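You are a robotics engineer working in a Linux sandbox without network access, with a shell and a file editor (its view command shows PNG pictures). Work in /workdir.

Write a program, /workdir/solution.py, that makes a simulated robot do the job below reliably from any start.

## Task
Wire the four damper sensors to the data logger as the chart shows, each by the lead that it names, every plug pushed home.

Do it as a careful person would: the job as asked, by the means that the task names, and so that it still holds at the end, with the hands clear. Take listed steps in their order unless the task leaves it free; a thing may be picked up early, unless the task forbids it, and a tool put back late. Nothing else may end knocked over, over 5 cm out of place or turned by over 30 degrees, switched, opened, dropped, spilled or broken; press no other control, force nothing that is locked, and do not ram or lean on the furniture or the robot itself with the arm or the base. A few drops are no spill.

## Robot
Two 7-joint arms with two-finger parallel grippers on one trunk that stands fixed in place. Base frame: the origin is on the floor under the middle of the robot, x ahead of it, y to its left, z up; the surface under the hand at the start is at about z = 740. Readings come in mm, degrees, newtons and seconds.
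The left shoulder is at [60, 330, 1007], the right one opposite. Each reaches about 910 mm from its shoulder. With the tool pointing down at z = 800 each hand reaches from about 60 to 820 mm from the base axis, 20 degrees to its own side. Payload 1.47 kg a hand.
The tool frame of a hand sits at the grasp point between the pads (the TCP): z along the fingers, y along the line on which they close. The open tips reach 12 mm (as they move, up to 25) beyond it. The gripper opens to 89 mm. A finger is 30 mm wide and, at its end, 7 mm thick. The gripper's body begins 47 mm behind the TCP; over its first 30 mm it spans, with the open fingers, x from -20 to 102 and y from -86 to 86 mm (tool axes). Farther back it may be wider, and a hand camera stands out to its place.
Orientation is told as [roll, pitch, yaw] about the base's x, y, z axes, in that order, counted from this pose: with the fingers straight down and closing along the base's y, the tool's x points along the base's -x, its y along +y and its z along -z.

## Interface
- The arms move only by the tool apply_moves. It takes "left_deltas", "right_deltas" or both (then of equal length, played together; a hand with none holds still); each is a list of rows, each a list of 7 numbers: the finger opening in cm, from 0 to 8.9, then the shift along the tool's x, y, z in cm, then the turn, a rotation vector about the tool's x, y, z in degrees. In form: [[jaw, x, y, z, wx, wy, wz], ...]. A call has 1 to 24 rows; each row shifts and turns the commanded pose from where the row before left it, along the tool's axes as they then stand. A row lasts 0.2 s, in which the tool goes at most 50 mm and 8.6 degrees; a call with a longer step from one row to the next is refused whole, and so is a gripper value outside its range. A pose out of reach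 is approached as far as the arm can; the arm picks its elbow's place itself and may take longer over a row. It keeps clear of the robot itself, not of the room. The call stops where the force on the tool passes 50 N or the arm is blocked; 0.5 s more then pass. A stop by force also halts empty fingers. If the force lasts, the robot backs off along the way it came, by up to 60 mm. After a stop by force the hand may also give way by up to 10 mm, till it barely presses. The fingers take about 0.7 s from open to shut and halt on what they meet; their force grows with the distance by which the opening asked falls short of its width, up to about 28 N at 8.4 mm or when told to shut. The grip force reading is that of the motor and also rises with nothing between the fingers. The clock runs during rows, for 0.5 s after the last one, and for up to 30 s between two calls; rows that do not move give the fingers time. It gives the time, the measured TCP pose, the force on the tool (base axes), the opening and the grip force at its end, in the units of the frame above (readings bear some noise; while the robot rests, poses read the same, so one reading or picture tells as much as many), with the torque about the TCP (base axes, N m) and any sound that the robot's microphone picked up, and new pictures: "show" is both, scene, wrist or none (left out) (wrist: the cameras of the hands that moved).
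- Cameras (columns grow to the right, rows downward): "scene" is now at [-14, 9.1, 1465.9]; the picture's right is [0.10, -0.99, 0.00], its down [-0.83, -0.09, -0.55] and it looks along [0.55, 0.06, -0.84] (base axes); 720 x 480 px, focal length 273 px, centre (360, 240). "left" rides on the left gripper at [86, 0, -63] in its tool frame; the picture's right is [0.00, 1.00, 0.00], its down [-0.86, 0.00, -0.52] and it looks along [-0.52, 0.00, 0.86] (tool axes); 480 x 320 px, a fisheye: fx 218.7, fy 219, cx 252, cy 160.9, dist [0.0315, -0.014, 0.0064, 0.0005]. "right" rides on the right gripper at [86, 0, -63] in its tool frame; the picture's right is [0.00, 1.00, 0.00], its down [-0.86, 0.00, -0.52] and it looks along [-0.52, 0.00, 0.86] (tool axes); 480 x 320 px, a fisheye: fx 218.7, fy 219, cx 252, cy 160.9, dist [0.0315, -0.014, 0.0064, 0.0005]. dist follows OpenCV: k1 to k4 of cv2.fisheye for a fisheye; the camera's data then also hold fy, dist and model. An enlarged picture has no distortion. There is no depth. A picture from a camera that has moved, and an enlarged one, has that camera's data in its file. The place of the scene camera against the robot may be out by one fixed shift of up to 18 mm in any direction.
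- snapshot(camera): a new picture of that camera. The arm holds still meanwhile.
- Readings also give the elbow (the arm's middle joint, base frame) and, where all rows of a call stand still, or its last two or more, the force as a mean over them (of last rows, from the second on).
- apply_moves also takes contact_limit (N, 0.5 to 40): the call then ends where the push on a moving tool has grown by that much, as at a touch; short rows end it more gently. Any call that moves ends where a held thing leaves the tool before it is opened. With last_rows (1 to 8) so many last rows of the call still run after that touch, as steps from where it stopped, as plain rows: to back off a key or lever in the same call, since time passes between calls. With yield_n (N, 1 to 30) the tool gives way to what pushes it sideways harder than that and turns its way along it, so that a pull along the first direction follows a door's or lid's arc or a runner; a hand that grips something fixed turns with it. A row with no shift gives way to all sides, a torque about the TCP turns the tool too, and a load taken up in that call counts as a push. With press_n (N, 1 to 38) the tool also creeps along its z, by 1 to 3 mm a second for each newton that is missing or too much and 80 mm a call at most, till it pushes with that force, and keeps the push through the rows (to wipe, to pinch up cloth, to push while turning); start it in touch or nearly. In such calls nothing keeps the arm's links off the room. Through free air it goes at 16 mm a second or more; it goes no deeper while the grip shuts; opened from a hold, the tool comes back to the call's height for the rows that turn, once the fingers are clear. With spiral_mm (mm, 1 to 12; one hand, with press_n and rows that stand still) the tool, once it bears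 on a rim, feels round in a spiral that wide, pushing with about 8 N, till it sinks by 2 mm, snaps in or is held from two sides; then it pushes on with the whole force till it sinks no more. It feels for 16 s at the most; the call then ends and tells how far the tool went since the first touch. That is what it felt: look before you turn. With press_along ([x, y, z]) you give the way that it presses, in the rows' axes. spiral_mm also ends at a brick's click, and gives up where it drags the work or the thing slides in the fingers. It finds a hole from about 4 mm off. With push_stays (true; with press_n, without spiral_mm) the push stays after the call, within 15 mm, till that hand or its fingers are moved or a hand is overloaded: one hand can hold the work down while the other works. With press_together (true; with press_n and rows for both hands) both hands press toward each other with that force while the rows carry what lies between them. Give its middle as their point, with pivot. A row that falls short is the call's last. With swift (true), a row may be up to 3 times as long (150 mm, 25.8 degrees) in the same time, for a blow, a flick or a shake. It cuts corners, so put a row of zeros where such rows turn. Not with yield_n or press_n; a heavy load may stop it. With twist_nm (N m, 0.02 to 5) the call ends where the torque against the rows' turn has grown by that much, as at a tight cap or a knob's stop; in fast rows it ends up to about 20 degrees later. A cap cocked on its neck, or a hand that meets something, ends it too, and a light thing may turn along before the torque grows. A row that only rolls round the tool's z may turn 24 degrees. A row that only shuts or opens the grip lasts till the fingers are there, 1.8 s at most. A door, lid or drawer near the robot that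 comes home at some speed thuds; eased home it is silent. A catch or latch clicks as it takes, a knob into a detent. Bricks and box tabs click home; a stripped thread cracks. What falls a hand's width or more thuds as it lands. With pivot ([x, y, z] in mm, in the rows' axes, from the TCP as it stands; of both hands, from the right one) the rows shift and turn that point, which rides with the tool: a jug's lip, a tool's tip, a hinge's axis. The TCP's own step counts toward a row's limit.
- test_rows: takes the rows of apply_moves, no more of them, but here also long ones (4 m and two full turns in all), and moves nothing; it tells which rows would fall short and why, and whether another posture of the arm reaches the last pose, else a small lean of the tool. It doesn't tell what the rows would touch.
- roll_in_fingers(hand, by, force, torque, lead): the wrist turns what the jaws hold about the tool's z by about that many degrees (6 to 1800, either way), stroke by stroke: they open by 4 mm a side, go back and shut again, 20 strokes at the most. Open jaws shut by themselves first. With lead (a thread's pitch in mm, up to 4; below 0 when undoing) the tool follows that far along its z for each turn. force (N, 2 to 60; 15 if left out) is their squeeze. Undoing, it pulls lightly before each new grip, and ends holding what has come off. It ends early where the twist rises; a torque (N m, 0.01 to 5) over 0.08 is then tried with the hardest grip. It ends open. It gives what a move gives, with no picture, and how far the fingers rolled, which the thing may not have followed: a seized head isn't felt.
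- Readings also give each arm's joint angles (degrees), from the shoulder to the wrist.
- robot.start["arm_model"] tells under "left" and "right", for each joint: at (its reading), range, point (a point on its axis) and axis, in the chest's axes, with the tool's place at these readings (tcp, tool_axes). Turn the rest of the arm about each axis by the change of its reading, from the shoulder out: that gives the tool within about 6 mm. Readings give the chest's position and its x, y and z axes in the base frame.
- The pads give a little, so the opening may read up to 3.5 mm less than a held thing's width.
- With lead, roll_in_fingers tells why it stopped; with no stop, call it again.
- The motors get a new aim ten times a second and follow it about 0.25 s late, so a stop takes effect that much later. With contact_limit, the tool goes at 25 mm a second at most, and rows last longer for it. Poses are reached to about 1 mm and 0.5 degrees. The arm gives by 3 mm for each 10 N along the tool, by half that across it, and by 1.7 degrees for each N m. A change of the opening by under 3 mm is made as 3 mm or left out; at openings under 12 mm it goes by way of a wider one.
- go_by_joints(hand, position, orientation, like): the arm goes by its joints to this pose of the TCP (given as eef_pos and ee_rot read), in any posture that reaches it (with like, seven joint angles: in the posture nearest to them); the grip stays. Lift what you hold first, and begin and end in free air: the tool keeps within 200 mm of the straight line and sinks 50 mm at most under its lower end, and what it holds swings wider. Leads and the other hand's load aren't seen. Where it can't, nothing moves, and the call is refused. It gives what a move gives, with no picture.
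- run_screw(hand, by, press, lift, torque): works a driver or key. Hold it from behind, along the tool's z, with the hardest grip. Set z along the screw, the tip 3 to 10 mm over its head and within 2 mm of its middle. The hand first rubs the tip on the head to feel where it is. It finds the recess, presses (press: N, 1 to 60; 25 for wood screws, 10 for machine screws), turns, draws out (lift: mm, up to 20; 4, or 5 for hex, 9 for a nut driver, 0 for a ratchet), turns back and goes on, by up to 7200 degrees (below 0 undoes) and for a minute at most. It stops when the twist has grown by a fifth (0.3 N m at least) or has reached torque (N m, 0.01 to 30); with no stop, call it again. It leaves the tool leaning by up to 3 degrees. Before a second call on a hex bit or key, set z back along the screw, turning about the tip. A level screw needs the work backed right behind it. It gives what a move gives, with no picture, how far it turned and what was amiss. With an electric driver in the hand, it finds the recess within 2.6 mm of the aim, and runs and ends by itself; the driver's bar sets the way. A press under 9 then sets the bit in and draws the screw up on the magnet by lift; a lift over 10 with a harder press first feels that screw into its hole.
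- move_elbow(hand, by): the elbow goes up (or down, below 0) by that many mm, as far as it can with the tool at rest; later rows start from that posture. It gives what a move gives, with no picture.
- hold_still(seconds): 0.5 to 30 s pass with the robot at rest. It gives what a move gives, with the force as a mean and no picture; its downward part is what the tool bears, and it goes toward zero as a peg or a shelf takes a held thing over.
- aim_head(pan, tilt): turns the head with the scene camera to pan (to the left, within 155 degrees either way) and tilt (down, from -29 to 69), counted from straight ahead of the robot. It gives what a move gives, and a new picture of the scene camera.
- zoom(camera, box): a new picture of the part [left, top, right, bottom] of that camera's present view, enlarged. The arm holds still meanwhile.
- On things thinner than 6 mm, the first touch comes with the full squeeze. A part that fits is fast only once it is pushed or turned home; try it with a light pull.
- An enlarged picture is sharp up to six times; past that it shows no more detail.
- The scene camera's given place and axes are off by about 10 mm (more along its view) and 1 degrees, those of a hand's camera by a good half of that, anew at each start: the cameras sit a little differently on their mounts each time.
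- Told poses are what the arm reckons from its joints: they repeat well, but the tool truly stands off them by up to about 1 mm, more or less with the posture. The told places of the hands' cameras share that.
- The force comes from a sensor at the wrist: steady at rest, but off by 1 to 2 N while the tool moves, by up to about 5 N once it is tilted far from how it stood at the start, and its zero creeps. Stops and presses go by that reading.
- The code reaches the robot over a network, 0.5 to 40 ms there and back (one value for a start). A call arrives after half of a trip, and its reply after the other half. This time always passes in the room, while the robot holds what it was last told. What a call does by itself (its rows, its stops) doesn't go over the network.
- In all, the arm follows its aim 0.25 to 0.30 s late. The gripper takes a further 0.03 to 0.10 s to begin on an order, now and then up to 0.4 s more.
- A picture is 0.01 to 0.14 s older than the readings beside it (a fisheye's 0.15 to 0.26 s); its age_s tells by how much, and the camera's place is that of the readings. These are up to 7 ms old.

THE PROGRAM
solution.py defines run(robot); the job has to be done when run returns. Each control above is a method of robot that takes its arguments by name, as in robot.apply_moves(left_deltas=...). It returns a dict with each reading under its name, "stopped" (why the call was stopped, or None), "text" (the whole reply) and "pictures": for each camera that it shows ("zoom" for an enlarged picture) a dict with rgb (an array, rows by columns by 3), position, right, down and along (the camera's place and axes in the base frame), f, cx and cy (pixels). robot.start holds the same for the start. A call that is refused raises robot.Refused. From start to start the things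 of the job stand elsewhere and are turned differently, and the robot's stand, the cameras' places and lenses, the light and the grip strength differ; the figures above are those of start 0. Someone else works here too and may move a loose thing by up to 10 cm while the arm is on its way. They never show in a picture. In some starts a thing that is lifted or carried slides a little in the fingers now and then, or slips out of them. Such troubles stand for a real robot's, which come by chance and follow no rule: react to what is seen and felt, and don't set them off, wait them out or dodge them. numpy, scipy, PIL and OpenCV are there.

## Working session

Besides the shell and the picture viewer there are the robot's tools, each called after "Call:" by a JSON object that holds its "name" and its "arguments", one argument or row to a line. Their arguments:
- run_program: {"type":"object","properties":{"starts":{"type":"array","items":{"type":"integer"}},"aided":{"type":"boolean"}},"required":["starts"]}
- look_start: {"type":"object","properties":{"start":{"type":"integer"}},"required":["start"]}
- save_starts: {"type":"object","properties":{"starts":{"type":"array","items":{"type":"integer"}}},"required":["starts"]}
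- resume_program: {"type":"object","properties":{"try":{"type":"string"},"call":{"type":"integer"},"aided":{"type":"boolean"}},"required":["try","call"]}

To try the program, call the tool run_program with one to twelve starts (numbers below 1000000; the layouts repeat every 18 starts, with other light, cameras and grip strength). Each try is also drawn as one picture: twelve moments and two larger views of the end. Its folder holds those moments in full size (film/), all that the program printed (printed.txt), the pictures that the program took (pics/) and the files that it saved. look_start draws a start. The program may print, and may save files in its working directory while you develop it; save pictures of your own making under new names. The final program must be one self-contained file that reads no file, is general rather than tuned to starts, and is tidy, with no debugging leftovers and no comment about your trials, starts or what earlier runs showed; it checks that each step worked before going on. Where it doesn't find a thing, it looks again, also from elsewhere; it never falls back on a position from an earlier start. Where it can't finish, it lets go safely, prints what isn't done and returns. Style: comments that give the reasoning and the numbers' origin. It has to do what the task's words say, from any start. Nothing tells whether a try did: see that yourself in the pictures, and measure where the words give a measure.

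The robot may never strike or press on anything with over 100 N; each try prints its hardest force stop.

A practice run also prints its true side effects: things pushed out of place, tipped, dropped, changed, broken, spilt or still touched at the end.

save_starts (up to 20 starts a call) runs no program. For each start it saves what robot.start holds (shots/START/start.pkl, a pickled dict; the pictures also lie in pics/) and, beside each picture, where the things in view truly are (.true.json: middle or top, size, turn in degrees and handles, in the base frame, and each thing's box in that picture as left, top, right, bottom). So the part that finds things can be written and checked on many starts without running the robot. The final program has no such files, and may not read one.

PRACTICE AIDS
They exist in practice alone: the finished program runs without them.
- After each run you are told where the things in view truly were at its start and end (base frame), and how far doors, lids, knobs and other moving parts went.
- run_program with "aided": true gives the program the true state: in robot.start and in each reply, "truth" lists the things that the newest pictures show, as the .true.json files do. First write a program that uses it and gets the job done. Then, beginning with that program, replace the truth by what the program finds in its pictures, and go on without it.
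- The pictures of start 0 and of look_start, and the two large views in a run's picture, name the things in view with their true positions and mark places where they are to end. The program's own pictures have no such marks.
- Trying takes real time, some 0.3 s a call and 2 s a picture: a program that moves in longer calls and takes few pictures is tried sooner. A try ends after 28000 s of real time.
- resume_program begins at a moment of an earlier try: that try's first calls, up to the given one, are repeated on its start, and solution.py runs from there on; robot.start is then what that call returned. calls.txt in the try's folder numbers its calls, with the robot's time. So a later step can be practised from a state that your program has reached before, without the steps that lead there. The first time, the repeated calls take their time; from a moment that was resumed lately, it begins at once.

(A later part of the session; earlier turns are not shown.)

```bash
cd /workdir && cat src/e_job.py
```

```text
# ------------------------------------------------------------------- the job

class Grasp:
    """A hand's pose for taking a plug from above, `s` along it, its tips `gap` over the floor."""

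    def __init__(self, plug, floor, s=BODY_MIDDLE, jaw=26.0, gap=1.4):
        self.plug, self.s, self.jaw, self.gap = plug, s, jaw, gap
        # A slope under 5 degrees is within the error of measuring.
        self.angles = (0, np.clip(plug.pitch, -30, 30) if abs(plug.pitch) > 5 else 0, plug.yaw)
        self.axes = tool_axes(*self.angles)
        self.position = plug.at(s) - GRIP_DEPTH * self.axes[:, 2]
        lowest = self.outline()[:, 2].min()
        if plug.middle[2] < floor + BODY_WIDTH / 2 + 2.5 or lowest < floor + gap:
            self.position = self.position + (floor + gap - lowest) * Z

    def outline(self):
        return self.position + gripper_outline(self.jaw) @ self.axes.T

    def covers(self, points, margin):
        """Which points lie, seen from above, under or between the open fingertips."""
        way = heading(self.plug.yaw)
        offset = points - self.plug.at(self.s)
        return ((np.abs(offset @ way) < FINGER_HALF_WIDTH + margin)
                & (np.abs(offset @ np.cross(Z, way)) < self.jaw / 2 + FINGER_THICKNESS + margin))

    def lack_of_room(self, rig):
        """How much farther from the boxes the plug would have to lie, with 3 mm to spare."""
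        points = self.outline()
        low = points[(points[:, 2] < BOX_TOP + 1) & rig.abreast(points)]
        return rig.depth(low).max(initial=-np.inf) + 3


class Job:
    def __init__(self, robot):
        self.link = Link(robot)
        self.hands = [Hand(self.link, side) for side in ("left", "right")]
        self.scene = self.rig = self.plan = None
        self.scene_fix = np.zeros(6)
        self.colour_of = {}             # socket: colour of the lead that belongs in it
        self.entered = set()            # sockets with their plug in them
        self.home = set()               # those in which it was felt to be home
        self.failures = dict.fromkeys(range(len(SOCKET_Y)), 0)

    # ---- getting to know the place

    def overview(self, point, half_width):
        return View(self.link.zoom("scene", self.scene, point, half_width), self.scene_fix)

    def prepare(self):
        for hand in self.hands:
            hand.park()
        # Another aim of the head gives another view, should the first not do.
        for pan, tilt in ((0, 50), (0, 42), (10, 52), (-10, 52)):
            try:
                self.scene_fix = np.zeros(6)
                self.scene = View(self.link.call("aim_head", pan=pan, tilt=tilt)["pictures"]["scene"])
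                return self.study_rig()
            except Trouble as trouble:
                print("looking again:", trouble)
                for hand in self.hands:
                    hand.park()
        raise Trouble("the rig and its chart could not be made out")

    def study_rig(self):
        guess = find_logger(self.overview(np.array([540, 0, SOCKET_Z]), 540))
        fronts = [self.overview(guess + y * Y, 190) for y in (280, 0, -280)]
        seen = find_sockets(fronts, guess)
        # The chart stands on the bench behind the rig and is 420 wide.
        wiring = read_chart(self.overview(guess + 250 * X + 165 * Z, 420), fronts, seen)
        self.colour_of = {socket: colour for colour, pair in wiring.items() for socket in pair}
        for colour, (sensor, channel) in wiring.items():
            print(f"{colour} lead: sensor {SENSORS.index(sensor) + 1} from the left to CH {CHANNELS.index(channel) + 1}")
        ends = [self.measure_socket(hand, seen[k]) for hand, k in zip(self.hands, (0, -1))]
        if abs(np.linalg.norm(ends[0] - ends[1]) - np.ptp(SOCKET_Y)) > 10:
            raise Trouble("the outer sockets are not where they seemed to be")
        self.rig = Rig(*ends)
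        self.scene_fix = camera_fix(fronts[1], self.rig.sockets, fronts[1].project(seen), 12, 1)
        self.scene = self.scene.fixed(self.scene_fix)
        print("    rig", self.rig.middle.round(1), round(self.rig.yaw, 2), np.linalg.norm(ends[0] - ends[1]).round(1), "scene fix", self.scene_fix.round(1))  #DBG

    def measure_socket(self, hand, rough):
        """The scene camera may be out by 25 mm, so a hand camera looks at the socket from near by."""
        hand.jaw = SPREAD_JAW
        for back in (120, 170):         # over bare bench, against which the black fingers stand out
            hand.move((rough - back * X + 75 * Z, (0, 0, 0)))
            try:
                hand.calibrate()
                break
            except Trouble as trouble:
                print("looking again:", trouble)
        else:
            raise Trouble(f"the {hand.side} camera could not be checked")
        hand.move((rough - 85 * X + 60 * Z, (0, 0, 0)))
        view = hand.look(rough, 45)
        # The socket's height is known, and its size tells whether the plane is the right one.
        socket = rough
        for reach in (40, 4):
            socket = find_socket(view, socket, X, reach)
            if socket is None:
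                raise Trouble("a socket is not where it seemed to be")
            socket = view.slide_to(socket, SOCKET_Z * Z)
        hand.park()
        return socket

    def survey(self):
        """The loose plugs; also notes which sockets have their plug in them."""
        middle = self.rig.middle - 130 * self.rig.inward + (TABLE_Z + BODY_WIDTH / 2 - SOCKET_Z) * Z
        views = [self.overview(middle + y * Y, 320) for y in (270, -270)]
        self.plan = Plan(views, middle, 600, 290, 1.0)
        loose = self.plan.plugs(self.rig)
        self.entered = set()
        for socket, colour in self.colour_of.items():
            seated = self.rig.seated(colour, socket)
            view = views[int(seated.middle[1] < middle[1])]
            plug, match = fit_plug([view], seated, (3, 1.5, 1, 2, 2, 2))
            if match > 0.45 and np.linalg.norm(plug.middle - seated.middle) < 10:
                self.entered.add(socket)
                loose = [other for other in loose if other.colour != colour or np.linalg.norm(
                    view.slide_to(other.at(BODY_MIDDLE), plug.middle) - plug.at(BODY_MIDDLE)) > 12]
                print("      in %d: %.2f" % (socket, match), (plug.middle - seated.middle).round(1))  #DBG
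        self.home &= self.entered
        for plug in loose: self.note("loose", plug)  #DBG
        return loose

    def note(self, text, plug):  #DBG
        T = [np.array(t["centre"]) for t in self.link.truth if t["name"] == plug.colour + " plug"]  #DBG
        err = (plug.middle - min(T, key=lambda c: np.linalg.norm(c - plug.middle))).round(1) if T else ""  #DBG
        print("      %s %s" % (text, plug.colour), plug.middle.round(1), "d %.0f yaw %.0f pitch %.1f" % (-self.rig.depth(plug.middle), plug.yaw, plug.pitch), "err", err)  #DBG

    # ---- choosing what to do next

    def choose(self, loose):
        """The loose plug to take next and its socket, or None."""
        options = []
        for colour in HUES:
            sockets = [k for k in sorted(self.colour_of) if self.colour_of[k] == colour and k not in self.entered]
            plugs = sorted([plug for plug in loose if plug.colour == colour][:len(sockets)], key=lambda p: -p.middle[1])
            if len(plugs) == 1:         # the nearer socket, if the lead's other end is not in sight
                sockets.sort(key=lambda k: np.linalg.norm(self.rig.sockets[k] - plugs[0].middle))
            for plug, socket in zip(plugs, sockets):
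                # Plugs near the boxes go first, before other leads arch over them.
                cost = -self.rig.depth(plug.middle) + 300 * self.failures[socket]
                # So does an end whose move gives the lead slack, rather than drag its other end.
                cost += 200 * any(np.linalg.norm(other.middle - self.rig.sockets[socket]) > LEAD_SPAN
                                  for other in plugs if other is not plug)
                cost += 150 * (self.best_grasp(plug, self.plan, loose)[1] > 0)
                if self.failures[socket] < 5:
                    options.append((cost, socket, plug))
        return min(options, default=(None, None, None))[1:]

    def best_grasp(self, plug, plan, plugs):
        """The grasp that keeps best clear of other leads, and the mm2 of them that are still in its way."""
        floor = self.rig.floor_under(plug.middle)
        near = np.linalg.norm(plan.points[..., :2] - plug.middle[:2], axis=2) < 50
        points = plan.points[near & (plan.leads > 0)]
        view = max(plan.views, key=lambda view: unit(plug.middle - view.eye) @ unit(view.sight))
        body = cv2.convexHull(np.float32(view.project(plug.middle + PLUG_PARTS[2][1] * [1.1, 1.25, 1.25] @ plug.axes.T)))
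        own_cable = np.linalg.norm(points - plug.at(-36), axis=1) < 11
        points = points[~own_cable & np.array([cv2.pointPolygonTest(body, uv, False) < 0 for uv in view.project(points)], bool)]
        others = [other.at(s) for other in plugs for s in range(-21, 22, 3)
                  if np.linalg.norm(other.middle - plug.middle) > 8]
        options = []
        for s, jaw in ((s, jaw) for s in (BODY_MIDDLE, -8, -13) for jaw in (26.0, 21.0)):
            grasp = Grasp(plug, floor, s, jaw)
            in_way = grasp.covers(points, 0.5).sum() * plan.step ** 2
            if in_way > 6:              # the tips then stay over the cables that lie on the bench
                grasp = Grasp(plug, floor, s, jaw, CABLE_WIDTH + 0.9)
            else:
                in_way = 0
            grasp.blockers = [point for point in others if grasp.covers(point, BODY_WIDTH / 2)]
            in_way += 1000 * bool(grasp.blockers)
            options.append((in_way + 2000 * (grasp.lack_of_room(self.rig) > 0) + len(options), in_way, grasp))
        _, in_way, grasp = min(options, key=lambda option: option[0])
        return grasp, in_way

    def hand_for(self, plug, socket):
        """The hand that has to turn least, of those that reach both the plug and its socket."""
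        grasp = Grasp(plug, self.rig.floor_under(plug.middle))
        before = self.rig.sockets[socket] - 20 * self.rig.inward + GRIP_DEPTH * Z
        for hand in sorted(self.hands, key=lambda hand: abs(hand.unwound(plug.yaw)) - 0.2 * hand.outward * before[1]):
            above = (grasp.position + 95 * Z, grasp.angles)
            if hand.reaches(above, (grasp.position, grasp.angles), above, (before, (0, 0, self.rig.yaw))):
                return hand
        raise Trouble(f"no hand reaches the {plug.colour} plug")

    # ---- taking a plug

    def inspect(self, hand, plug, yaw):
        """The plug's exact pose from two views 60 mm apart, a plan of what lies round it, and the plugs there."""
        height = self.rig.floor_under(plug.middle) + TRAVEL_Z - TABLE_Z
        aside = 60 * self.rig.inward * (-1 if self.rig.depth(plug.middle) > -150 else 1)
        views = []
        for offset in (aside, 0):
            place = np.append(plug.at(BODY_MIDDLE)[:2], height) + offset
            rise = [(np.append(hand.position[:2], height), hand.angles)] * int(hand.position[2] < height - 10)
            hand.move(*rise, (place, (0, 0, yaw)))
            views.append(hand.look(plug.middle, 60))
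            plan = Plan(views[-1:], plug.middle, 62, 62, 0.5)
            plugs = plan.plugs(self.rig)
            mine = [other for other in plugs if other.colour == plug.colour]
            if not mine:
                raise Trouble(f"the {plug.colour} plug is no longer where it was")
            if len(views) == 1:
                plug = min(mine, key=lambda other: np.linalg.norm(other.middle - plug.middle))
                self.note("first", plug)  #DBG
        last = min(mine, key=lambda other: np.linalg.norm(other.middle - plug.middle))
        # The two lines of sight cross at the plug's true height.
        rays = [unit(seen.middle - view.eye) for seen, view in zip((plug, last), views)]
        reach = np.linalg.lstsq(np.column_stack([rays[0], -rays[1]]), views[1].eye - views[0].eye, rcond=None)[0]
        plug, match = fit_plug(views, Plug(plug.colour, views[1].eye + reach[1] * rays[1], last.axes), (2, 2, 2, 8, 10, 4))
        self.note("stereo %.2f" % match, plug)  #DBG
        if match < 0.45:
            raise Trouble(f"the {plug.colour} plug could not be measured")
        return plug, plan, [other for other in plugs if other is not last]

    def slide(self, hand, plug, way):
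        """Draw a plug along the bench under the shut fingertips, pressing lightly on its top.

        Facing the boxes the gripper is only 20 mm deep, so it gets at plugs
        that lie too near them to be taken.  The plug lags by a fifth of the way.
        """
        direction, angles = unit(way), (0, 0, self.rig.yaw)
        body = plug.at(BODY_MIDDLE)
        place = body - 6 * direction
        place -= max(self.rig.depth(place) + 23, 0) * self.rig.inward
        lead = (place - body) @ direction           # how far the fingers start ahead of the plug
        length = min(np.linalg.norm(way) / 0.8, max(5 * (FINGER_HALF_WIDTH + 2 - lead), 25))
        top = body[2] + BODY_WIDTH / 2 + TIP
        hand.jaw = 0.0
        hand.move((np.append(place[:2], hand.position[2]), angles), (np.append(place[:2], top + 18), angles))
        if not hand.feel(np.append(place[:2], top - 5), angles) or hand.position[2] > top + 5:
            raise Trouble(f"the fingers did not come down on the {plug.colour} plug")
        print("    slide", length, "lead %.1f" % lead, "touch %.1f" % (hand.position[2] - top))  #DBG
        count = int(np.ceil(length / 5))
        hand.play([hand.row(direction * length / count @ hand.axes)] * count, press_n=3)
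        hand.shift(16 * Z)
        return Plug(plug.colour, plug.middle + 0.8 * length * direction, plug.axes)

    def clear_boxes(self, plug):
        """Slide a plug out until the gripper has room to take it."""
        hand = self.hands[int(plug.middle[1] < 0)]
        try:
            for _ in range(4):
                plug, _, _ = self.inspect(hand, plug, self.rig.yaw)
                lack = Grasp(plug, self.rig.floor_under(plug.middle)).lack_of_room(self.rig)
                if lack <= 0:
                    return
                goal = plug.middle - (lack + 12) * self.rig.inward
                plug = self.slide(hand, plug, goal - plug.middle)
                if np.linalg.norm(plug.middle - goal) < 3:
                    return
        finally:
            self.let_go(hand)

    def take(self, hand, plug):
        """Grip a plug by the flats of its body, the pin pointing away from the camera."""
        for _ in range(3):
            hand.jaw = 26.0
            plug, plan, others = self.inspect(hand, plug, plug.yaw)
            grasp, in_way = self.best_grasp(plug, plan, others)
            lack = grasp.lack_of_room(self.rig)
            print("    grasp s", grasp.s, "jaw", grasp.jaw, "gap", grasp.gap, "in way", in_way, "lack %.0f" % lack, np.round(grasp.angles))  #DBG
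            if lack > 0:
                plug = self.slide(hand, plug, -(lack + 15) * self.rig.inward)
            elif grasp.blockers:
                away = plug.at(grasp.s) - np.mean(grasp.blockers, axis=0)
                across = np.cross(Z, heading(plug.yaw))
                way = 25 * across * np.sign(away @ across)
                if self.rig.depth(plug.middle + way) > -70:
                    raise Trouble(f"another plug lies too near the {plug.colour} one")
                plug = self.slide(hand, plug, way)
            else:
                break
        else:
            raise Trouble(f"the {plug.colour} plug does not come free")
        hand.jaw = grasp.jaw
        down = grasp.axes[:, 2]
        hand.move((grasp.position - 70 * down, grasp.angles), (grasp.position - 28 * down, grasp.angles), within=1.5)
        hand.feel(grasp.position, grasp.angles, 3)
        short = (grasp.position - hand.position) @ down
        # The tips have to come past the plug's axis to hold it.
        if (hand.position + TIP * down - plug.middle) @ down < 0.5:
            raise Trouble(f"something lies in the way of the {plug.colour} plug")
        width = hand.grip(0.0)
        print("    gripped", width, "short %.1f" % short, hand.read("finger_force"))  #DBG
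        if abs(width - BODY_WIDTH) > 1.6:           # a cable pinched as well would add 4 mm
            hand.grip(grasp.jaw)
            raise Trouble(f"the {plug.colour} plug is not gripped cleanly")
        return grasp

    # ---- plugging it in

    def held(self, hand, plug):
        """Measure the held plug, which is thought to be at `plug`; also gives the picture."""
        view = hand.look(hand.position + hand.axes @ [-8, 0, GRIP_DEPTH], 34)
        for spread in ((5, 0.5, 3, 1, 10, 1), (2, 0.5, 2, 1, 5, 1)):
            plug, match = fit_plug([view], plug, spread)
        self.note("held %.2f %s" % (match, ((plug.middle - hand.position) @ hand.axes).round(1)), plug)  #DBG
        if not hand.holding or match < 0.5:
            raise Trouble(f"the {plug.colour} plug has slipped")
        return plug, view

    def insert(self, hand, grasp, socket):
        rig, colour, inward = self.rig, grasp.plug.colour, self.rig.inward
        # The plug in the tool's axes; the fingers have drawn it to their middle and squared it.
        offset = (grasp.plug.middle - hand.position) @ hand.axes * [1, 0, 1]
        lie = np.diag([-1.0, 1.0, -1.0])
        angles = (0, 0, rig.yaw)

        def for_tip(place):
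            return place - tool_axes(*angles) @ (offset + PIN_TIP * lie[:, 0])

        hole = rig.sockets[socket]
        height = max(TRAVEL_Z, hand.position[2] + 40)
        hand.move((np.append(hand.position[:2], height), hand.angles),
                  (np.append(for_tip(hole - 45 * inward)[:2], TRAVEL_Z), angles), pace=30)
        print("    carried", hand.read("contact_force"), hand.read("gripper_width"))  #DBG
        for attempt in range(4):
            if not hand.holding:
                raise Trouble(f"the {colour} plug has slipped out")
            # With the pin on the box 8 mm under the socket, the camera sees both,
            # in one plane: their offset is then free of the camera's errors.
            hand.move((for_tip(hole - 25 * inward - 8 * Z), angles), (for_tip(hole - 11 * inward - 8 * Z), angles), pace=25)
            touched = hand.feel(for_tip(hole + 9 * inward - 8 * Z), angles)
            hand.play([hand.row()])
            plug, view = self.held(hand, Plug(colour, hand.position + hand.axes @ offset, hand.axes @ lie))
            offset, lie = (plug.middle - hand.position) @ hand.axes, hand.axes.T @ plug.axes
            tip = plug.at(PIN_TIP)
            found = find_socket(view, view.slide_to(hole, tip, inward), inward, 7) if touched else None
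            print("    touched", touched, hand.read("contact_force"), "tip", (tip - hole).round(1), "found", None if found is None else (found - hole).round(1))  #DBG
            hand.shift(-4 * inward)
            slope = angles[1] - plug.pitch          # the tool's pitch that would level the plug
            # Leaning toward the box by over 6 degrees, the fingers would touch it.
            if not -25 < slope < 14:
                raise Trouble(f"the {colour} plug has turned in the fingers")
            if abs(min(slope, 6) - angles[1]) > 2.5:
                angles = (0, min(slope, 6), rig.yaw)
            if not touched or abs(rig.depth(tip)) > 7:
                continue
            if found is None:
                found = hole + rig.depth(tip) * inward
            hand.move((for_tip(found - 4 * inward), angles), pace=10, within=0.7)
            depth = (hand.position - for_tip(found)) @ inward
            if self.push(hand, socket, depth, plug=Plug(colour, found - 17 * inward, hand.axes @ lie)):
                return
            hand.shift(-8 * inward)
        raise Trouble(f"the {colour} plug does not find its socket")

    def push(self, hand, socket, depth, plug):
        """Push straight till the plug is home; tells whether the pin went in.

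        The arm gives by about 0.5 mm for each N, so it is driven in short steps
        and its measured travel is watched.  The pin meets a rising force, snaps
        in some 2 mm before the end, and then goes no farther.
        """
        inward, start, rest = self.rig.inward, hand.position, hand.read("contact_force")
        first, sent, snapped, step = depth, np.zeros(3), False, (5 - min(depth, 0)) * self.rig.inward
        for _ in range(16):
            reply = hand.shift(step)
            sent, before = sent + step, depth
            depth = first + (hand.position - start) @ inward
            force = hand.read("contact_force") - rest
            thrust = -force @ inward
            was_snapped, snapped = snapped, snapped or "snap" in str(reply.get("heard"))
            print("      push %.1f" % depth, force.round(1), reply.get("heard") or "", hand.read("gripper_width"))  #DBG
            halted = depth - before < 0.7 and (was_snapped or depth > PIN_LENGTH - 0.7)
            if reply["stopped"] or halted or thrust > 38 or depth > PIN_LENGTH + 2 or (thrust > 12 and depth < 1):
                break
            # Giving way to the side force keeps the pin from jamming.
            step = 3 * inward + (force + thrust * inward) / 6
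        hand.shift(hand.position - start - sent + 0.5 * inward)     # takes the load off
        if depth < 2:
            return False
        self.entered.add(socket)
        hand.play([hand.row()])
        now, _ = self.held(hand, plug)
        print("    pushed %.1f" % depth, "snap", snapped, "vs", (now.middle - plug.middle).round(1), hand.read("contact_force"))  #DBG
        if depth > PIN_LENGTH - 1 and snapped:
            self.home.add(socket)
        return True

    def press_home(self, socket):
        """Take a plug that is in its socket, but not felt to be home, by its back and push it again."""
        hand = self.hands[int(self.rig.sockets[socket][1] < 0)]
        seated, angles = self.rig.seated(self.colour_of[socket], socket), (0, 0, self.rig.yaw)
        try:
            hand.jaw = 26.0
            hand.move((np.append(seated.at(-45)[:2], TRAVEL_Z), angles), (seated.at(-25) + 50 * Z, angles))
            plug, match = fit_plug([hand.look(seated.middle, 40)], seated, (4, 2, 1, 2, 5, 3))
            self.note("sticking %.2f" % match, plug)  #DBG
            if match < 0.45:
                raise Trouble(f"the {seated.colour} plug is not in its socket")
            place = plug.at(-10) + GRIP_DEPTH * Z
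            hand.move((place + 25 * Z, angles), within=1)
            hand.feel(place, angles, 3)
            if abs(hand.grip(0.0) - BODY_WIDTH) > 3.5:
                raise Trouble(f"the {seated.colour} plug is not gripped cleanly")
            self.push(hand, socket, self.rig.depth(plug.at(PIN_TIP)), plug)
        finally:
            self.let_go(hand, socket)

    def lay_down(self, hand):
        """Put the held plug on the clearest bit of bench near by, well out from the boxes."""
        points = self.plan.points
        room = cv2.distanceTransform(1 - self.plan.leads, cv2.DIST_L2, 5) * self.plan.step
        fit = np.minimum(room, 40) - 0.1 * np.linalg.norm(points - hand.position, axis=2)
        fit[np.abs(self.rig.depth(points) + 160) > 60] = -np.inf
        place, angles = points[peak(fit)] + GRIP_DEPTH * Z, (0, 0, hand.angles[2])
        back = hand.position - max(self.rig.depth(hand.position) + 60, 0) * self.rig.inward
        hand.move((back, hand.angles), (np.append(back[:2], max(back[2], TRAVEL_Z)), angles),
                  (np.append(place[:2], TRAVEL_Z), angles), (place + 35 * Z, angles), pace=30)
        hand.feel(place, angles, 3)

    def let_go(self, hand, socket=None):
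        """Leave a held plug in its socket or on the bench, and park the hand."""
        if hand.holding:
            if socket not in self.entered:
                self.lay_down(hand)
            hand.grip(26.0)
        hand.park()

    def connect(self, plug, socket):
        hand = self.hand_for(plug, socket)
        try:
            self.insert(hand, self.take(hand, plug), socket)
        finally:
            self.let_go(hand, socket)

    def wire(self):
        """One step at a time, each after a new look at the bench: the leads move each other."""
        slid = 0
        for _ in range(45):
            loose = self.survey()
            print("  t", self.link.now["time_s"], "entered", self.entered, "home", self.home)  #DBG
            if len(self.home) == len(SOCKET_Y):
                return
            unsure = [k for k in self.entered - self.home if self.failures[k] < 5]
            cramped = [plug for plug in loose
                       if Grasp(plug, self.rig.floor_under(plug.middle), jaw=21.0).lack_of_room(self.rig) > 0]
            socket, plug = self.choose(loose)
            try:
                if unsure:
                    socket = unsure[0]
                    self.failures[socket] += 1
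                    self.press_home(socket)
                elif cramped and slid < 12:
                    socket, slid = None, slid + 1
                    print("  sliding out", min(cramped, key=lambda plug: self.rig.depth(plug.middle)).colour)  #DBG
                    self.clear_boxes(min(cramped, key=lambda plug: self.rig.depth(plug.middle)))
                elif plug:
                    print("  taking", plug.colour, socket)  #DBG
                    self.connect(plug, socket)
                else:
                    return
            except Trouble as trouble:
                print("trying again:", trouble)
                if socket is not None:
                    self.failures[socket] += 1


def run(robot):
    job = Job(robot)
    try:
        job.prepare()
        job.wire()
    except Trouble as trouble:
        print("stopped:", trouble)
    for socket in range(len(SOCKET_Y)):
        if socket not in job.home:
            print(f"not done: socket {socket + 1} from the left has no plug pushed home")
    if len(job.home) == len(SOCKET_Y):
        print("all four leads are plugged in and pushed home")
```

```bash
cd /workdir && ls runs; cat runs/012_start17/printed.txt | head -60; ls runs/012_start17/pics | head -50; cat m.py tools.py lib0.py | head -120
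```

```text
002_start1
003_start1
004_start1
005_start0
005_start1
005_start10
005_start11
005_start2
005_start3
005_start4
005_start5
005_start6
005_start7
005_start8
005_start9
006_start12
006_start13
006_start14
006_start15
006_start16
006_start17
007_start1
008_start1
009_start1
010_start1
011_start1
012_start1
012_start17
012_start7
012_start8
yellow lead: sensor 1 from the left to CH 2
blue lead: sensor 2 from the left to CH 4
green lead: sensor 3 from the left to CH 1
red lead: sensor 4 from the left to CH 3
    left fix [ 0.24  0.73  3.95  1.42  0.05 -1.59] 60.0
      socket score 0.15
looking again: a socket is not where it seemed to be
yellow lead: sensor 1 from the left to CH 2
blue lead: sensor 2 from the left to CH 4
green lead: sensor 3 from the left to CH 1
red lead: sensor 4 from the left to CH 3
    left fix [ 1.5   0.1   3.18  1.07  0.06 -1.17] 60.0
      socket score 0.11
looking again: a socket is not where it seemed to be
yellow lead: sensor 1 from the left to CH 2
blue lead: sensor 2 from the left to CH 4
green lead: sensor 3 from the left to CH 1
red lead: sensor 4 from the left to CH 3
    left fix [-1.7   1.45  5.    1.97  0.04 -2.24] 60.0
      socket score 0.11
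looking again: a socket is not where it seemed to be
yellow lead: sensor 1 from the left to CH 2
blue lead: sensor 2 from the left to CH 4
green lead: sensor 3 from the left to CH 1
red lead: sensor 4 from the left to CH 3
    left fix [-1.01  2.04  7.32  0.08  0.08 -0.15] 60.0
      socket score 0.27
      socket score 0.67
    right fix [-10.51  -6.77  10.37   2.25  -0.03  -2.48] 60.0
      socket score 0.12
looking again: a socket is not where it seemed to be
stopped: the rig and its chart could not be made out
not done: socket 1 from the left has no plug pushed home
not done: socket 2 from the left has no plug pushed home
not done: socket 3 from the left has no plug pushed home
not done: socket 4 from the left has no plug pushed home
not done: socket 5 from the left has no plug pushed home
not done: socket 6 from the left has no plug pushed home
not done: socket 7 from the left has no plug pushed home
not done: socket 8 from the left has no plug pushed home
000_left.json
000_left.png
000_right.json
000_right.png
000_scene.json
000_scene.png
001_left.json
001_left.png
002_right.json
002_right.png
005_scene.json
005_scene.png
006_zoom.json
006_zoom.png
007_zoom.json
007_zoom.png
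008_zoom.json
008_zoom.png
009_zoom.json
009_zoom.png
010_zoom.json
010_zoom.png
015_zoom.json
015_zoom.png
017_zoom.json
017_zoom.png
021_scene.json
021_scene.png
022_zoom.json
022_zoom.png
023_zoom.json
023_zoom.png
024_zoom.json
024_zoom.png
025_zoom.json
025_zoom.png
026_zoom.json
026_zoom.png
031_zoom.json
031_zoom.png
033_zoom.json
033_zoom.png
037_scene.json
037_scene.png
038_zoom.json
038_zoom.png
039_zoom.json
039_zoom.png
040_zoom.json
040_zoom.png
import sys,cv2,numpy as np
def montage(files,out,cols=2,w=None):
    ims=[cv2.imread(f) if isinstance(f,str) else f for f in files]
    if w: ims=[cv2.resize(i,(w,int(i.shape[0]*w/i.shape[1])),interpolation=cv2.INTER_AREA) for i in ims]
    H=max(i.shape[0] for i in ims);W=max(i.shape[1] for i in ims)
    rows=(len(ims)+cols-1)//cols
    M=np.zeros((H*rows,W*cols,3),np.uint8)
    for k,i in enumerate(ims): M[k//cols*H:k//cols*H+i.shape[0],k%cols*W:k%cols*W+i.shape[1]]=i
    cv2.imwrite(out,M)
if __name__=='__main__': montage(sys.argv[4:],sys.argv[1],int(sys.argv[2]),int(sys.argv[3]) or None)
import numpy as np, cv2, pickle, glob, json
from lib0 import *
def load(p): return pickle.load(open(p,'rb'))
def ray(pic,uv):
    uv=np.atleast_2d(np.array(uv,float))
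    x=(uv[:,0]-pic['cx'])/pic['f']; y=(uv[:,1]-pic['cy'])/pic.get('fy',pic['f'])
    d=x[:,None]*pic['right']+y[:,None]*pic['down']+pic['along']
    return d/np.linalg.norm(d,axis=1)[:,None]
def hit(pic,uv,ax,val):
    d=ray(pic,uv); t=(val-pic['position'][ax])/d[:,ax]
    return pic['position']+d*t[:,None]
def flatten(pic,origin,ex,ey,half_w,half_h,res):
    a=np.arange(-half_w,half_w+1e-6,res); b=np.arange(-half_h,half_h+1e-6,res)
    P=np.asarray(origin,float)+a[None,:,None]*np.asarray(ex,float)+b[:,None,None]*np.asarray(ey,float)
    uv=project(pic,P.reshape(-1,3)).reshape(len(b),len(a),2).astype(np.float32)-0.5
    return cv2.remap(pic['rgb'],uv[...,0],uv[...,1],cv2.INTER_LINEAR,borderMode=cv2.BORDER_REPLICATE),P
def ring_score(g,res,r=2.7):
    g=np.log(cv2.GaussianBlur(g.astype(np.float32),(0,0),0.2/res)+8)
    ang=np.linspace(0,2*np.pi,16,endpoint=False); D=[]
    def sh(rr,a):
        M=np.float32([[1,0,rr*np.cos(a)/res],[0,1,rr*np.sin(a)/res]])
        return cv2.warpAffine(g,M,g.shape[::-1],flags=cv2.INTER_LINEAR|cv2.WARP_INVERSE_MAP,borderMode=cv2.BORDER_REPLICATE)
    for a in ang: D.append(sh(r+.35,a)-sh(r-.7,a))
    D=np.array(D)
    return D.mean(0)-D.std(0)
import numpy as np, cv2, pickle
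from scipy.spatial.transform import Rotation as Rot
R0=np.diag([-1.,1.,-1.])
def rot(rpy): return Rot.from_euler('xyz',rpy,degrees=True).as_matrix()@R0
def rpy(R): return Rot.from_matrix(R@R0).as_euler('xyz',degrees=True)
class Bot:
    def __init__(s,robot):
        s.r=robot; s.last=robot.start; s.jaw={'left':8.9,'right':8.9}; s.n=0; s.log=[]
    def pose(s,h): return np.array(s.last[h+'_eef_pos'],float), rot(s.last[h+'_ee_rot'])
    def call(s,name,**k):
        o=getattr(s.r,name)(**k)
        if 'left_eef_pos' in o: s.last=o
        if o.get('stopped'): print('STOP',name,o['stopped'])
        return o
    def rows(s,h,p,R,step=40,turn=8,n=None,start=None):
        p0,Ra=start or s.pose(h)
        rv=Rot.from_matrix(Ra.T@R).as_rotvec()
        n=n or max(1,int(np.ceil(max(np.linalg.norm(p-p0)/step,np.degrees(np.linalg.norm(rv))/turn))))
        out=[];Rc=Ra
        for i in range(n):
            out.append([s.jaw[h]]+list(Rc.T@(p-p0)/n/10)+list(np.degrees(rv)/n))
            Rc=Rc@Rot.from_rotvec(rv/n).as_matrix()
        return [[float(x) for x in r] for r in out]
    def go(s,h,p,R,step=40,turn=8,**k):
        rows=s.rows(h,np.array(p,float),R,step,turn)
        for i in range(0,len(rows),24):
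            o=s.call('apply_moves',**{h+'_deltas':rows[i:i+24]},**k)
            if o.get('stopped'): break
        q,Q=s.pose(h)
        print(h,'want',np.round(p,1),np.round(rpy(R),1),'got',q,s.last[h+'_ee_rot'],'J',s.last[h+'_joint angles'],'F',s.last[h+'_contact_force'],'t',s.last['time_s'])
        return o
    def grip(s,h,w,n=1):
        s.jaw[h]=w
        o=s.call('apply_moves',**{h+'_deltas':[[w,0,0,0,0,0,0]]*n})
        print(h,'grip',w,o[h+'_gripper_width'],o[h+'_finger_force'])
        return o
    def save(s,pic,name,extra=None):
        s.n+=1
        cv2.imwrite(f'{s.n:03d}_{name}.png',pic['rgb'][...,::-1])
        pickle.dump((pic,{k:v for k,v in s.last.items() if k!='pictures'},extra),open(f'{s.n:03d}_{name}.pkl','wb'))
    def snap(s,c,name=None):
        o=s.call('snapshot',camera=c); p=o['pictures'][c]; s.save(p,name or c,o.get('truth')); return p
    def zoom(s,c,box,name=None):
        o=s.call('zoom',camera=c,box=[int(b) for b in box]); p=o['pictures']['zoom']; s.save(p,name or c+'z',o.get('truth')); return p
def project(pic,P):
    d=np.atleast_2d(np.array(P,float))-pic['position']
    x,y,z=d@pic['right'],d@pic['down'],d@pic['along']
    if pic.get('model')=='fisheye':
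        r=np.hypot(x,y)+1e-9; t=np.arctan2(r,z); k=pic['dist']
        td=t*(1+k[0]*t**2+k[1]*t**4+k[2]*t**6+k[3]*t**8)
        return np.c_[pic['cx']+pic['f']*td*x/r,pic['cy']+pic['fy']*td*y/r]
    return np.c_[pic['cx']+pic['f']*x/z,pic['cy']+pic.get('fy',pic['f'])*y/z]
import time
def zoom_mm(b,c,pic,P,half,name=None):
    u,v=project(pic,P)[0]
    d=np.linalg.norm(np.array(P)-pic['position'])
    hw=half*pic['f']/d
    return b.zoom(c,[u-hw,v-hw,u+hw,v+hw],name)
def tr(o,name):
    for t in o.get('truth') or []:
        if t['name']==name: print('   T',t['centre'],t['yaw'],t['tilt'])
def step(b,h,d,n=1,still=2,**k):
    p,R=b.pose(h)
    rows=[[b.jaw[h]]+[float(x) for x in R.T@np.array(d,float)/10/n]+[0,0,0]]*n+[[b.jaw[h],0,0,0,0,0,0]]*still
    o=b.call('apply_moves',**{h+'_deltas':rows},**k)
    print('step',d,o[h+'_eef_pos'],o[h+'_ee_rot'],'F',o[h+'_contact_force'],'T',o[h+'_ft_torque'],'w',o[h+'_gripper_width'],o[h+'_finger_force'],o['time_s'],[l for l in o['text'].split('\n') if ':' not in l or 'sound' in l or 'heard' in l])
    return o
```

```bash
cd /workdir && grep -v -e '^      seen' -e '^      in ' -e '^      loose' runs/012_start7/printed.txt | cut -c1-170 | head -230
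```

```text
yellow lead: sensor 1 from the left to CH 2
blue lead: sensor 2 from the left to CH 4
green lead: sensor 3 from the left to CH 1
red lead: sensor 4 from the left to CH 3
    left fix [-2.43 -5.61  8.54  0.23  0.07 -0.06] 60.0
      socket score 0.82
      socket score 0.73
    right fix [-1.14 -0.44  1.72  0.22  0.   -0.24] 60.0
      socket score 0.67
      socket score 0.69
    rig [508.2   1.  785. ] -0.37 660.2 scene fix [-5.2 -1.8  8.3  0.  -0.1 -0.7]
  t 25.5 entered set() home set()
  sliding out yellow
      first yellow [ 476.6 -147.9  747.3] d 31 yaw -85 pitch -0.0 err [-1.4  0.1  0.3]
      stereo 1.07 yellow [ 478.7 -148.   744.9] d 29 yaw -86 pitch -0.8 err [ 0.7  0.  -2.1]
    slide 64.4541213607694 lead -5.8 touch 2.3
  t 46.8 entered set() home set()
  sliding out yellow
trying again: the yellow plug is no longer where it was
  t 56.8 entered set() home set()
  sliding out yellow
trying again: the yellow plug is no longer where it was
  t 67.3 entered set() home set()
  sliding out yellow
trying again: the yellow plug is no longer where it was
  t 77.6 entered set() home set()
  sliding out yellow
trying again: the yellow plug is no longer where it was
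  t 87.6 entered set() home set()
  sliding out yellow
trying again: the yellow plug is no longer where it was
  t 97.7 entered set() home set()
  sliding out yellow
trying again: the yellow plug is no longer where it was
  t 107.6 entered set() home set()
  sliding out yellow
trying again: the yellow plug is no longer where it was
  t 117.6 entered set() home set()
  sliding out yellow
trying again: the yellow plug is no longer where it was
  t 128.2 entered set() home set()
  sliding out yellow
trying again: the yellow plug is no longer where it was
  t 138.2 entered set() home set()
  sliding out yellow
trying again: the yellow plug is no longer where it was
  t 148.3 entered set() home set()
  sliding out yellow
trying again: the yellow plug is no longer where it was
  t 159.1 entered set() home set()
  taking yellow 3
      first yellow [ 457.2 -148.8  747.8] d 50 yaw -92 pitch -1.3 err [-0.8 -0.8  0.8]
      stereo 1.09 yellow [ 458.2 -150.1  745.3] d 49 yaw -91 pitch -1.9 err [ 0.2 -2.1 -1.7]
    grasp s -3.0 jaw 26.0 gap 1.4 in way 0 lack 18 [  0.   0. -91.]
    slide 41.571202037996194 lead -6.0 touch 1.9
      first yellow [ 428.2 -148.8  745.5] d 79 yaw -99 pitch -2.1 err [-0.8 -1.8 -1.5]
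      stereo 1.09 yellow [ 428.6 -149.5  744.4] d 79 yaw -98 pitch -1.7 err [-0.4 -2.5 -2.6]
    grasp s -3.0 jaw 21.0 gap 5.2 in way 52.25 lack -12 [  0.   0. -98.]
trying again: something lies in the way of the yellow plug
  t 193.9 entered set() home set()
  taking yellow 0
      first yellow [430.3 391.8 747.8] d 80 yaw 95 pitch -1.3 err [0.3 2.8 0.8]
      stereo 1.07 yellow [430.6 392.5 746.7] d 80 yaw 96 pitch -3.0 err [ 0.6  3.5 -0.3]
    grasp s -3.0 jaw 26.0 gap 1.4 in way 0 lack -36 [ 0.  0. 96.]
    gripped 15.1 short -0.6 27.4
    carried [-0.2 -0.4 -0.2] 15.1
      held 0.86 [-3.4  1.1 21.8] yellow [487.4 334.2 773.3] d 23 yaw 2 pitch -4.0 err [ 4.4  1.2 -2.7]
      socket score 0.74
    touched True [-0.8  0.2 -0.6] tip [ 3.9  2.  -9.9] found [ 3.9 -2.3 -3.7]
      push 0.1 [-10.4   0.7   3.3]  15.1
      push 0.2 [-15.5   1.3   4.6]  15.1
      held 1.01 [-3.1  0.8 22.1] yellow [487.  331.8 776.5] d 23 yaw 2 pitch 1.0 err [ 4.   0.8 -3.5]
      socket score 0.71
    touched True [-0.9 -0.2  0.1] tip [ 3.6 -0.3 -9. ] found [ 3.6 -2.4 -4.1]
      push 0.5 [-10.8   1.3   5.9]  14.8
      push 0.6 [-15.3   2.6   7. ]  14.8
      held 1.03 [-2.8  1.  21.6] yellow [486.8 331.4 778.5] d 24 yaw 2 pitch -0.5 err [ 3.8  1.4 -3.5]
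      socket score 0.70
    touched True [-0.7  0.1  0.1] tip [ 3.5 -0.9 -6.2] found [ 3.5 -2.2 -4.1]
      push 0.2 [-12.3   0.7   7.1]  14.8
      held 1.01 [-3.1  0.9 21.9] yellow [487.1 331.7 776.9] d 23 yaw 2 pitch -0.6 err [ 4.1  0.7 -3.1]
      socket score 0.69
    touched True [-0.3 -0.2 -0.2] tip [ 3.8 -0.5 -7.8] found [ 3.7 -2.2 -4.2]
      miss 1.2 twist 0.1
      miss 0.8 twist 0.1
      miss 1.1 twist 0.1
      push 0.3 [-9.   0.5  2.3]  14.8
      push 0.5 [-14.9   0.1   5.9]  14.8
trying again: the yellow plug does not find its socket
  t 265.4 entered set() home set()
  taking green 2
      first green [414.7 227.3 747.7] d 95 yaw 91 pitch -0.1 err [-0.3  3.3  0.7]
      stereo 1.10 green [415.4 228.4 745.8] d 94 yaw 92 pitch -2.2 err [ 0.4  4.4 -1.2]
    grasp s -3.0 jaw 26.0 gap 1.4 in way 0 lack -26 [ 0.  0. 92.]
    gripped 15.1 short 0.8 27.4
    carried [-0.2 -0.3  0.3] 15.1
      held 0.85 [-3.7  1.2 23.2] green [487.6  94.7 775.1] d 21 yaw 2 pitch -4.9 err [ 4.6  1.7 -2.9]
      socket score 0.66
    touched True [-0.2 -0.3  0.1] tip [ 5.7  1.6 -7.6] found [ 5.7 -0.2 -4.1]
      miss 0.9 twist 0.3
      miss 0.8 twist 0.5
      miss 0.8 twist 0.3
      push 0.3 [-10.5   2.2   5.6]  15.1
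      push 0.5 [-15.1   2.4   5.7]  15.1
      held 0.89 [-3.8  1.1 23.7] green [487.6  93.1 776.6] d 21 yaw 2 pitch 0.6 err [ 4.6  1.1 -4.4]
      socket score 0.56
    touched True [-0.7  0.1  0. ] tip [ 5.8  0.1 -8.7] found [ 5.8 -0.2 -4.9]
      miss 0.7 twist 0.5
      miss 1.0 twist 0.2
      push 0.1 [-9.4  1.4  4.4]  14.8
      push 0.3 [-15.4   2.4   6.1]  14.8
      held 0.95 [-3.8  1.2 23.5] green [487.5  92.8 777.6] d 21 yaw 2 pitch 0.8 err [ 4.5  1.8 -4.4]
      socket score 0.55
    touched True [-0.8  0.1 -0.1] tip [ 5.6 -0.  -7.8] found [ 5.6  0.  -5. ]
      miss 0.8 twist 0.3
      miss 0.9 twist 0.4
      miss 0.8 twist 0.5
      push 0.4 [-9.1  1.8  4. ]  14.8
      push 0.5 [-15.5   2.9   6.7]  14.8
      held 0.97 [-2.7  0.8 24. ] green [486.7  92.5 777.1] d 22 yaw 2 pitch -4.4 err [ 3.7  1.5 -2.9]
      socket score 0.43
    touched True [-0.8  0.1 -0.1] tip [ 4.8 -0.4 -5.9] found [ 4.8 -0.5 -3.8]
      miss 1.0 twist 0.4
      miss 0.7 twist 0.5
      push 0.1 [-8.2  1.   2.8]  14.8
      push 0.3 [-13.8   0.9   4. ]  14.8
trying again: the green plug does not find its socket
  t 344.9 entered set() home set()
  taking green 6
      first green [ 403.7 -264.9  747.9] d 103 yaw -82 pitch 0.4 err [-1.3 -0.9  0.9]
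      stereo 1.09 green [ 405.1 -266.7  744.9] d 101 yaw -82 pitch -1.7 err [ 0.1 -2.7 -2.1]
    grasp s -3.0 jaw 26.0 gap 1.4 in way 0 lack -33 [  0.   0. -82.]
    gripped 15.1 short -0.2 27.3
    carried [-0.2 -0.2 -0.8] 15.1
      held 0.66 [-3.4  0.5 22.2] green [ 485.3 -230.1  775.6] d 21 yaw -1 pitch -0.8 err [ 2.3 -0.1 -3.4]
      socket score 0.74
    touched True [-0.5 -0.2 -0.4] tip [ 5.6 -0.1 -9. ] found [ 5.6  0.8 -4.3]
      miss 0.9 twist 0.2
      miss 1.1 twist 0.3
      miss 0.9 twist 0.3
      push 2.9 [-6.5 -0.9  4.8]  15.1
      push 4.2 [-8.9 -0.6  5.3]  15.1
      push 5.3 [-11.2  -0.6   5. ]  15.1
      push 8.1 [-9.3  1.2  1.7] snap 15.1
      push 9.6 [-13.    0.    4.1]  15.1
      push 9.7 [-20.4  -0.6   7.9]  15.1
      held 0.75 [-4.1  0.1 22.7] green [ 495.3 -229.5  780.9] d 11 yaw -1 pitch -1.5 err [ 2.3  0.5 -4.1]
    pushed 9.7 snap True vs [-0.1  0.   0.2] [-0.2 -0.3 -0.9]
  t 384.7 entered {6} home {6}
  taking red 4
      first red [316.4 334.4 747.5] d 194 yaw 96 pitch -1.0 err [1.4 2.4 0.5]
      stereo 1.12 red [314.8 336.2 744.2] d 196 yaw 96 pitch -2.7 err [-0.2  4.2 -2.8]
    grasp s -3.0 jaw 26.0 gap 1.4 in way 0 lack -126 [ 0.  0. 96.]
    gripped 14.8 short 0.3 28.1
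    carried [ 0.   0.3 -0.1] 15.1
      held 0.96 [-1.6  0.3 21.9] red [486.6 -28.9 777.6] d 21 yaw -1 pitch -4.1 err [ 3.6  0.1 -2.4]
      socket score 0.43
    touched True [-0.3  0.  -0.2] tip [ 5.5  0.8 -5.5] found [ 5.5  0.2 -3.9]
      miss 0.9 twist 0.2
      miss 0.8 twist 0.3
      miss 0.7 twist 0.2
      push 1.1 [-6.2  1.1  2.7]  15.1
      push 1.4 [-12.2   1.9   5.1]  15.1
      push 5.6 [-9.8  2.5  4.7]  15.1
      push 6.7 [-12.9   3.3   6.4]  15.1
      push 6.7 [-17.8   3.1   4.6]  15.1
      push 6.8 [-22.9   5.3   6.9]  15.1
      push 6.8 [-26.1   4.1   5.8]  15.1
      push 6.8 [-32.9   6.    7.2]  15.1
      push 6.7 [-35.7   3.7   3.1]  15.1
      push 6.7 [-40.6   6.4   7.5]  14.8
      held 1.06 [-3.   0.5 23.2] red [494.4 -30.  782. ] d 14 yaw 1 pitch -1.0 err [ 4.4  1.  -4. ]
    pushed 6.7 snap False vs [-2.1 -0.3  0.9] [-0.9 -0.1 -0.4]
  t 428.6 entered {4, 6} home {6}
      sticking 1.00 red [490.3 -30.7 784.7] d 18 yaw -0 pitch 2.4 err [ 0.3  0.3 -1.3]
      push 9.4 [-9.5 -2.1  4.5]  15.1
      held 1.01 [-9.7  0.3 18.9] red [490.4 -30.4 784.8] d 18 yaw -0 pitch 2.8 err [ 0.4  0.6 -1.2]
    pushed 9.4 snap False vs [0.  0.3 0.1] [ 0.2 -0.3  0.1]
  t 449.4 entered {4, 6} home {6}
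      sticking 1.04 red [491.  -30.6 784.8] d 17 yaw -0 pitch 2.2 err [ 1.   0.4 -1.2]
      push 10.1 [-10.   -2.7   4.2]  15.1
      held 1.03 [-9.7  0.7 19.3] red [490.8 -30.1 784.9] d 17 yaw -1 pitch 2.1 err [ 0.8 -0.1 -1.1]
    pushed 10.1 snap False vs [-0.2  0.5  0.1] [-2.  -0.9  0.7]
  t 469.8 entered {4, 6} home {6}
      sticking 1.05 red [490.5 -30.5 785.1] d 18 yaw -1 pitch 2.0 err [ 0.5 -0.5 -0.9]
      miss 1.0 twist 0.2
      push 9.5 [-9.3 -2.4  4.6]  15.1
      held 1.01 [-10.1   0.7  18.8] red [490.1 -30.  785.4] d 18 yaw -1 pitch 2.5 err [ 0.1  0.  -0.6]
    pushed 9.5 snap False vs [-0.4  0.6  0.3] [-2.4 -1.   0.9]
  t 491.4 entered {4, 6} home {6}
      sticking 1.04 red [490.8 -30.6 785.1] d 17 yaw -1 pitch 2.1 err [ 0.8 -0.6 -0.9]
      push 9.8 [-10.2  -2.6   4.4]  15.1
      held 1.01 [-10.2   0.2  18.9] red [490.7 -30.1 785.1] d 17 yaw -1 pitch 2.2 err [ 0.7 -0.1 -0.9]
    pushed 9.8 snap False vs [-0.1  0.5  0.1] [-2.2 -1.   0.9]
  t 511.9 entered {4, 6} home {6}
      sticking 1.01 red [490.5 -30.5 784.9] d 17 yaw -1 pitch 1.9 err [ 0.5 -0.5 -1.1]
      push 9.6 [-9.4 -2.   4.9]  15.1
      held 1.00 [-9.7  0.  18.4] red [490.2 -30.3 784.9] d 18 yaw -1 pitch 2.5 err [ 0.2 -0.3 -1.1]
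    pushed 9.6 snap False vs [-0.3  0.2  0.1] [-2.2 -1.4  1. ]
  t 532.3 entered {4, 6} home {6}
  taking blue 5
      first blue [ 299.  -330.2  746.5] d 207 yaw -88 pitch 0.1 err [ 1.  -2.2 -0.5]
      stereo 1.08 blue [ 298.1 -331.3  744.4] d 208 yaw -88 pitch -1.8 err [ 0.1 -3.3 -2.6]
    grasp s -3.0 jaw 26.0 gap 1.4 in way 0 lack -140 [  0.   0. -88.]
    gripped 14.8 short 0.0 28.7
    carried [ 0.2 -0.5  0. ] 15.1
      held 0.92 [-2.8  0.3 22.5] blue [485.8 -92.3 777. ] d 22 yaw -0 pitch -1.5 err [ 2.8 -0.3 -3. ]
      socket score 0.49
    touched True [ 0.  -0.2  0.2] tip [ 5.2 -0.4 -7.2] found [ 5.2 -0.8 -4.4]
      miss 0.8 twist 0.2
      miss 1.0 twist 0.2
      miss 0.9 twist 0.7
      push 0.6 [-8.8 -1.2  4.2]  15.1
      push 0.8 [-14.   -1.9   5.6]  15.1
      held 0.92 [-2.6  0.4 22.6] blue [485.8 -91.7 776. ] d 22 yaw -0 pitch -1.8 err [ 2.8  0.3 -4. ]
      socket score 0.60
    touched True [-0.4 -0.4 -0.2] tip [ 5.2  0.2 -8.1] found [ 5.2 -0.6 -4.3]
      push 2.4 [-6.6 -1.7  5.1]  14.8
      push 3.5 [-9.6 -2.1  5.7]  14.8
      push 4.2 [-12.3  -0.8   4.5]  14.8
      push 5.3 [-16.4  -1.3   6.1]  14.8
      push 6.0 [-19.8  -1.8   6.3]  14.8
      push 9.7 [-17.9  -0.8   3.7] snap 14.8
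      push 9.7 [-23.2  -1.6   4.8]  14.8
      held 0.90 [-4.   0.7 23.4] blue [496.4 -92.  780.8] d 11 yaw 0 pitch -2.9 err [ 3.4  1.  -4.2]
    pushed 9.7 snap True vs [0.6 0.4 0.1] [-2.4 -1.2 -0.6]
  t 584.0 entered {4, 5, 6} home {5, 6}
  taking blue 1
      first blue [291.6 237.3 747.2] d 218 yaw 60 pitch 0.2 err [2.6 2.3 0.2]
      stereo 1.05 blue [291.5 238.7 745.3] d 218 yaw 59 pitch -2.3 err [ 2.5  3.7 -1.7]
```

```bash
cd /workdir && P=runs/012_start17/pics; ls $P | grep png | tr '\n' ' '; python3 m.py v/a.png 3 480 $P/015_zoom.png $P/017_zoom.png $P/031_zoom.png $P/033_zoom.png $P/063_zoom.png $P/065_zoom.png $P/071_zoom.png $P/073_zoom.png 2>&1 | tail -1; cat $P/015_zoom.json
```

```text
000_left.png 000_right.png 000_scene.png 001_left.png 002_right.png 005_scene.png 006_zoom.png 007_zoom.png 008_zoom.png 009_zoom.png 010_zoom.png 015_zoom.png 017_zoom.png 021_scene.png 022_zoom.png 023_zoom.png 024_zoom.png 025_zoom.png 026_zoom.png 031_zoom.png 033_zoom.png 037_scene.png 038_zoom.png 039_zoom.png 040_zoom.png 041_zoom.png 042_zoom.png 047_zoom.png 049_zoom.png 053_scene.png 054_zoom.png 055_zoom.png 056_zoom.png 057_zoom.png 058_zoom.png 063_zoom.png 065_zoom.png 071_zoom.png 074_zoom.png AttributeError: 'NoneType' object has no attribute 'shape'
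{"position": [423.6, 264.7, 921.9], "right": [-0.0036, 1.0, 0.0012], "down": [0.8538, 0.0025, 0.5207], "along": [0.5207, 0.0029, -0.8538], "f": 427.2, "cx": 235.5, "cy": 142.0, "age_s": 0.234}
```

```bash
cd /workdir && P=runs/012_start17/pics; python3 m.py v/a.png 3 480 $P/015_zoom.png $P/017_zoom.png $P/031_zoom.png $P/033_zoom.png $P/063_zoom.png $P/065_zoom.png $P/071_zoom.png $P/074_zoom.png $P/001_left.png
```

```text
(no output)
```

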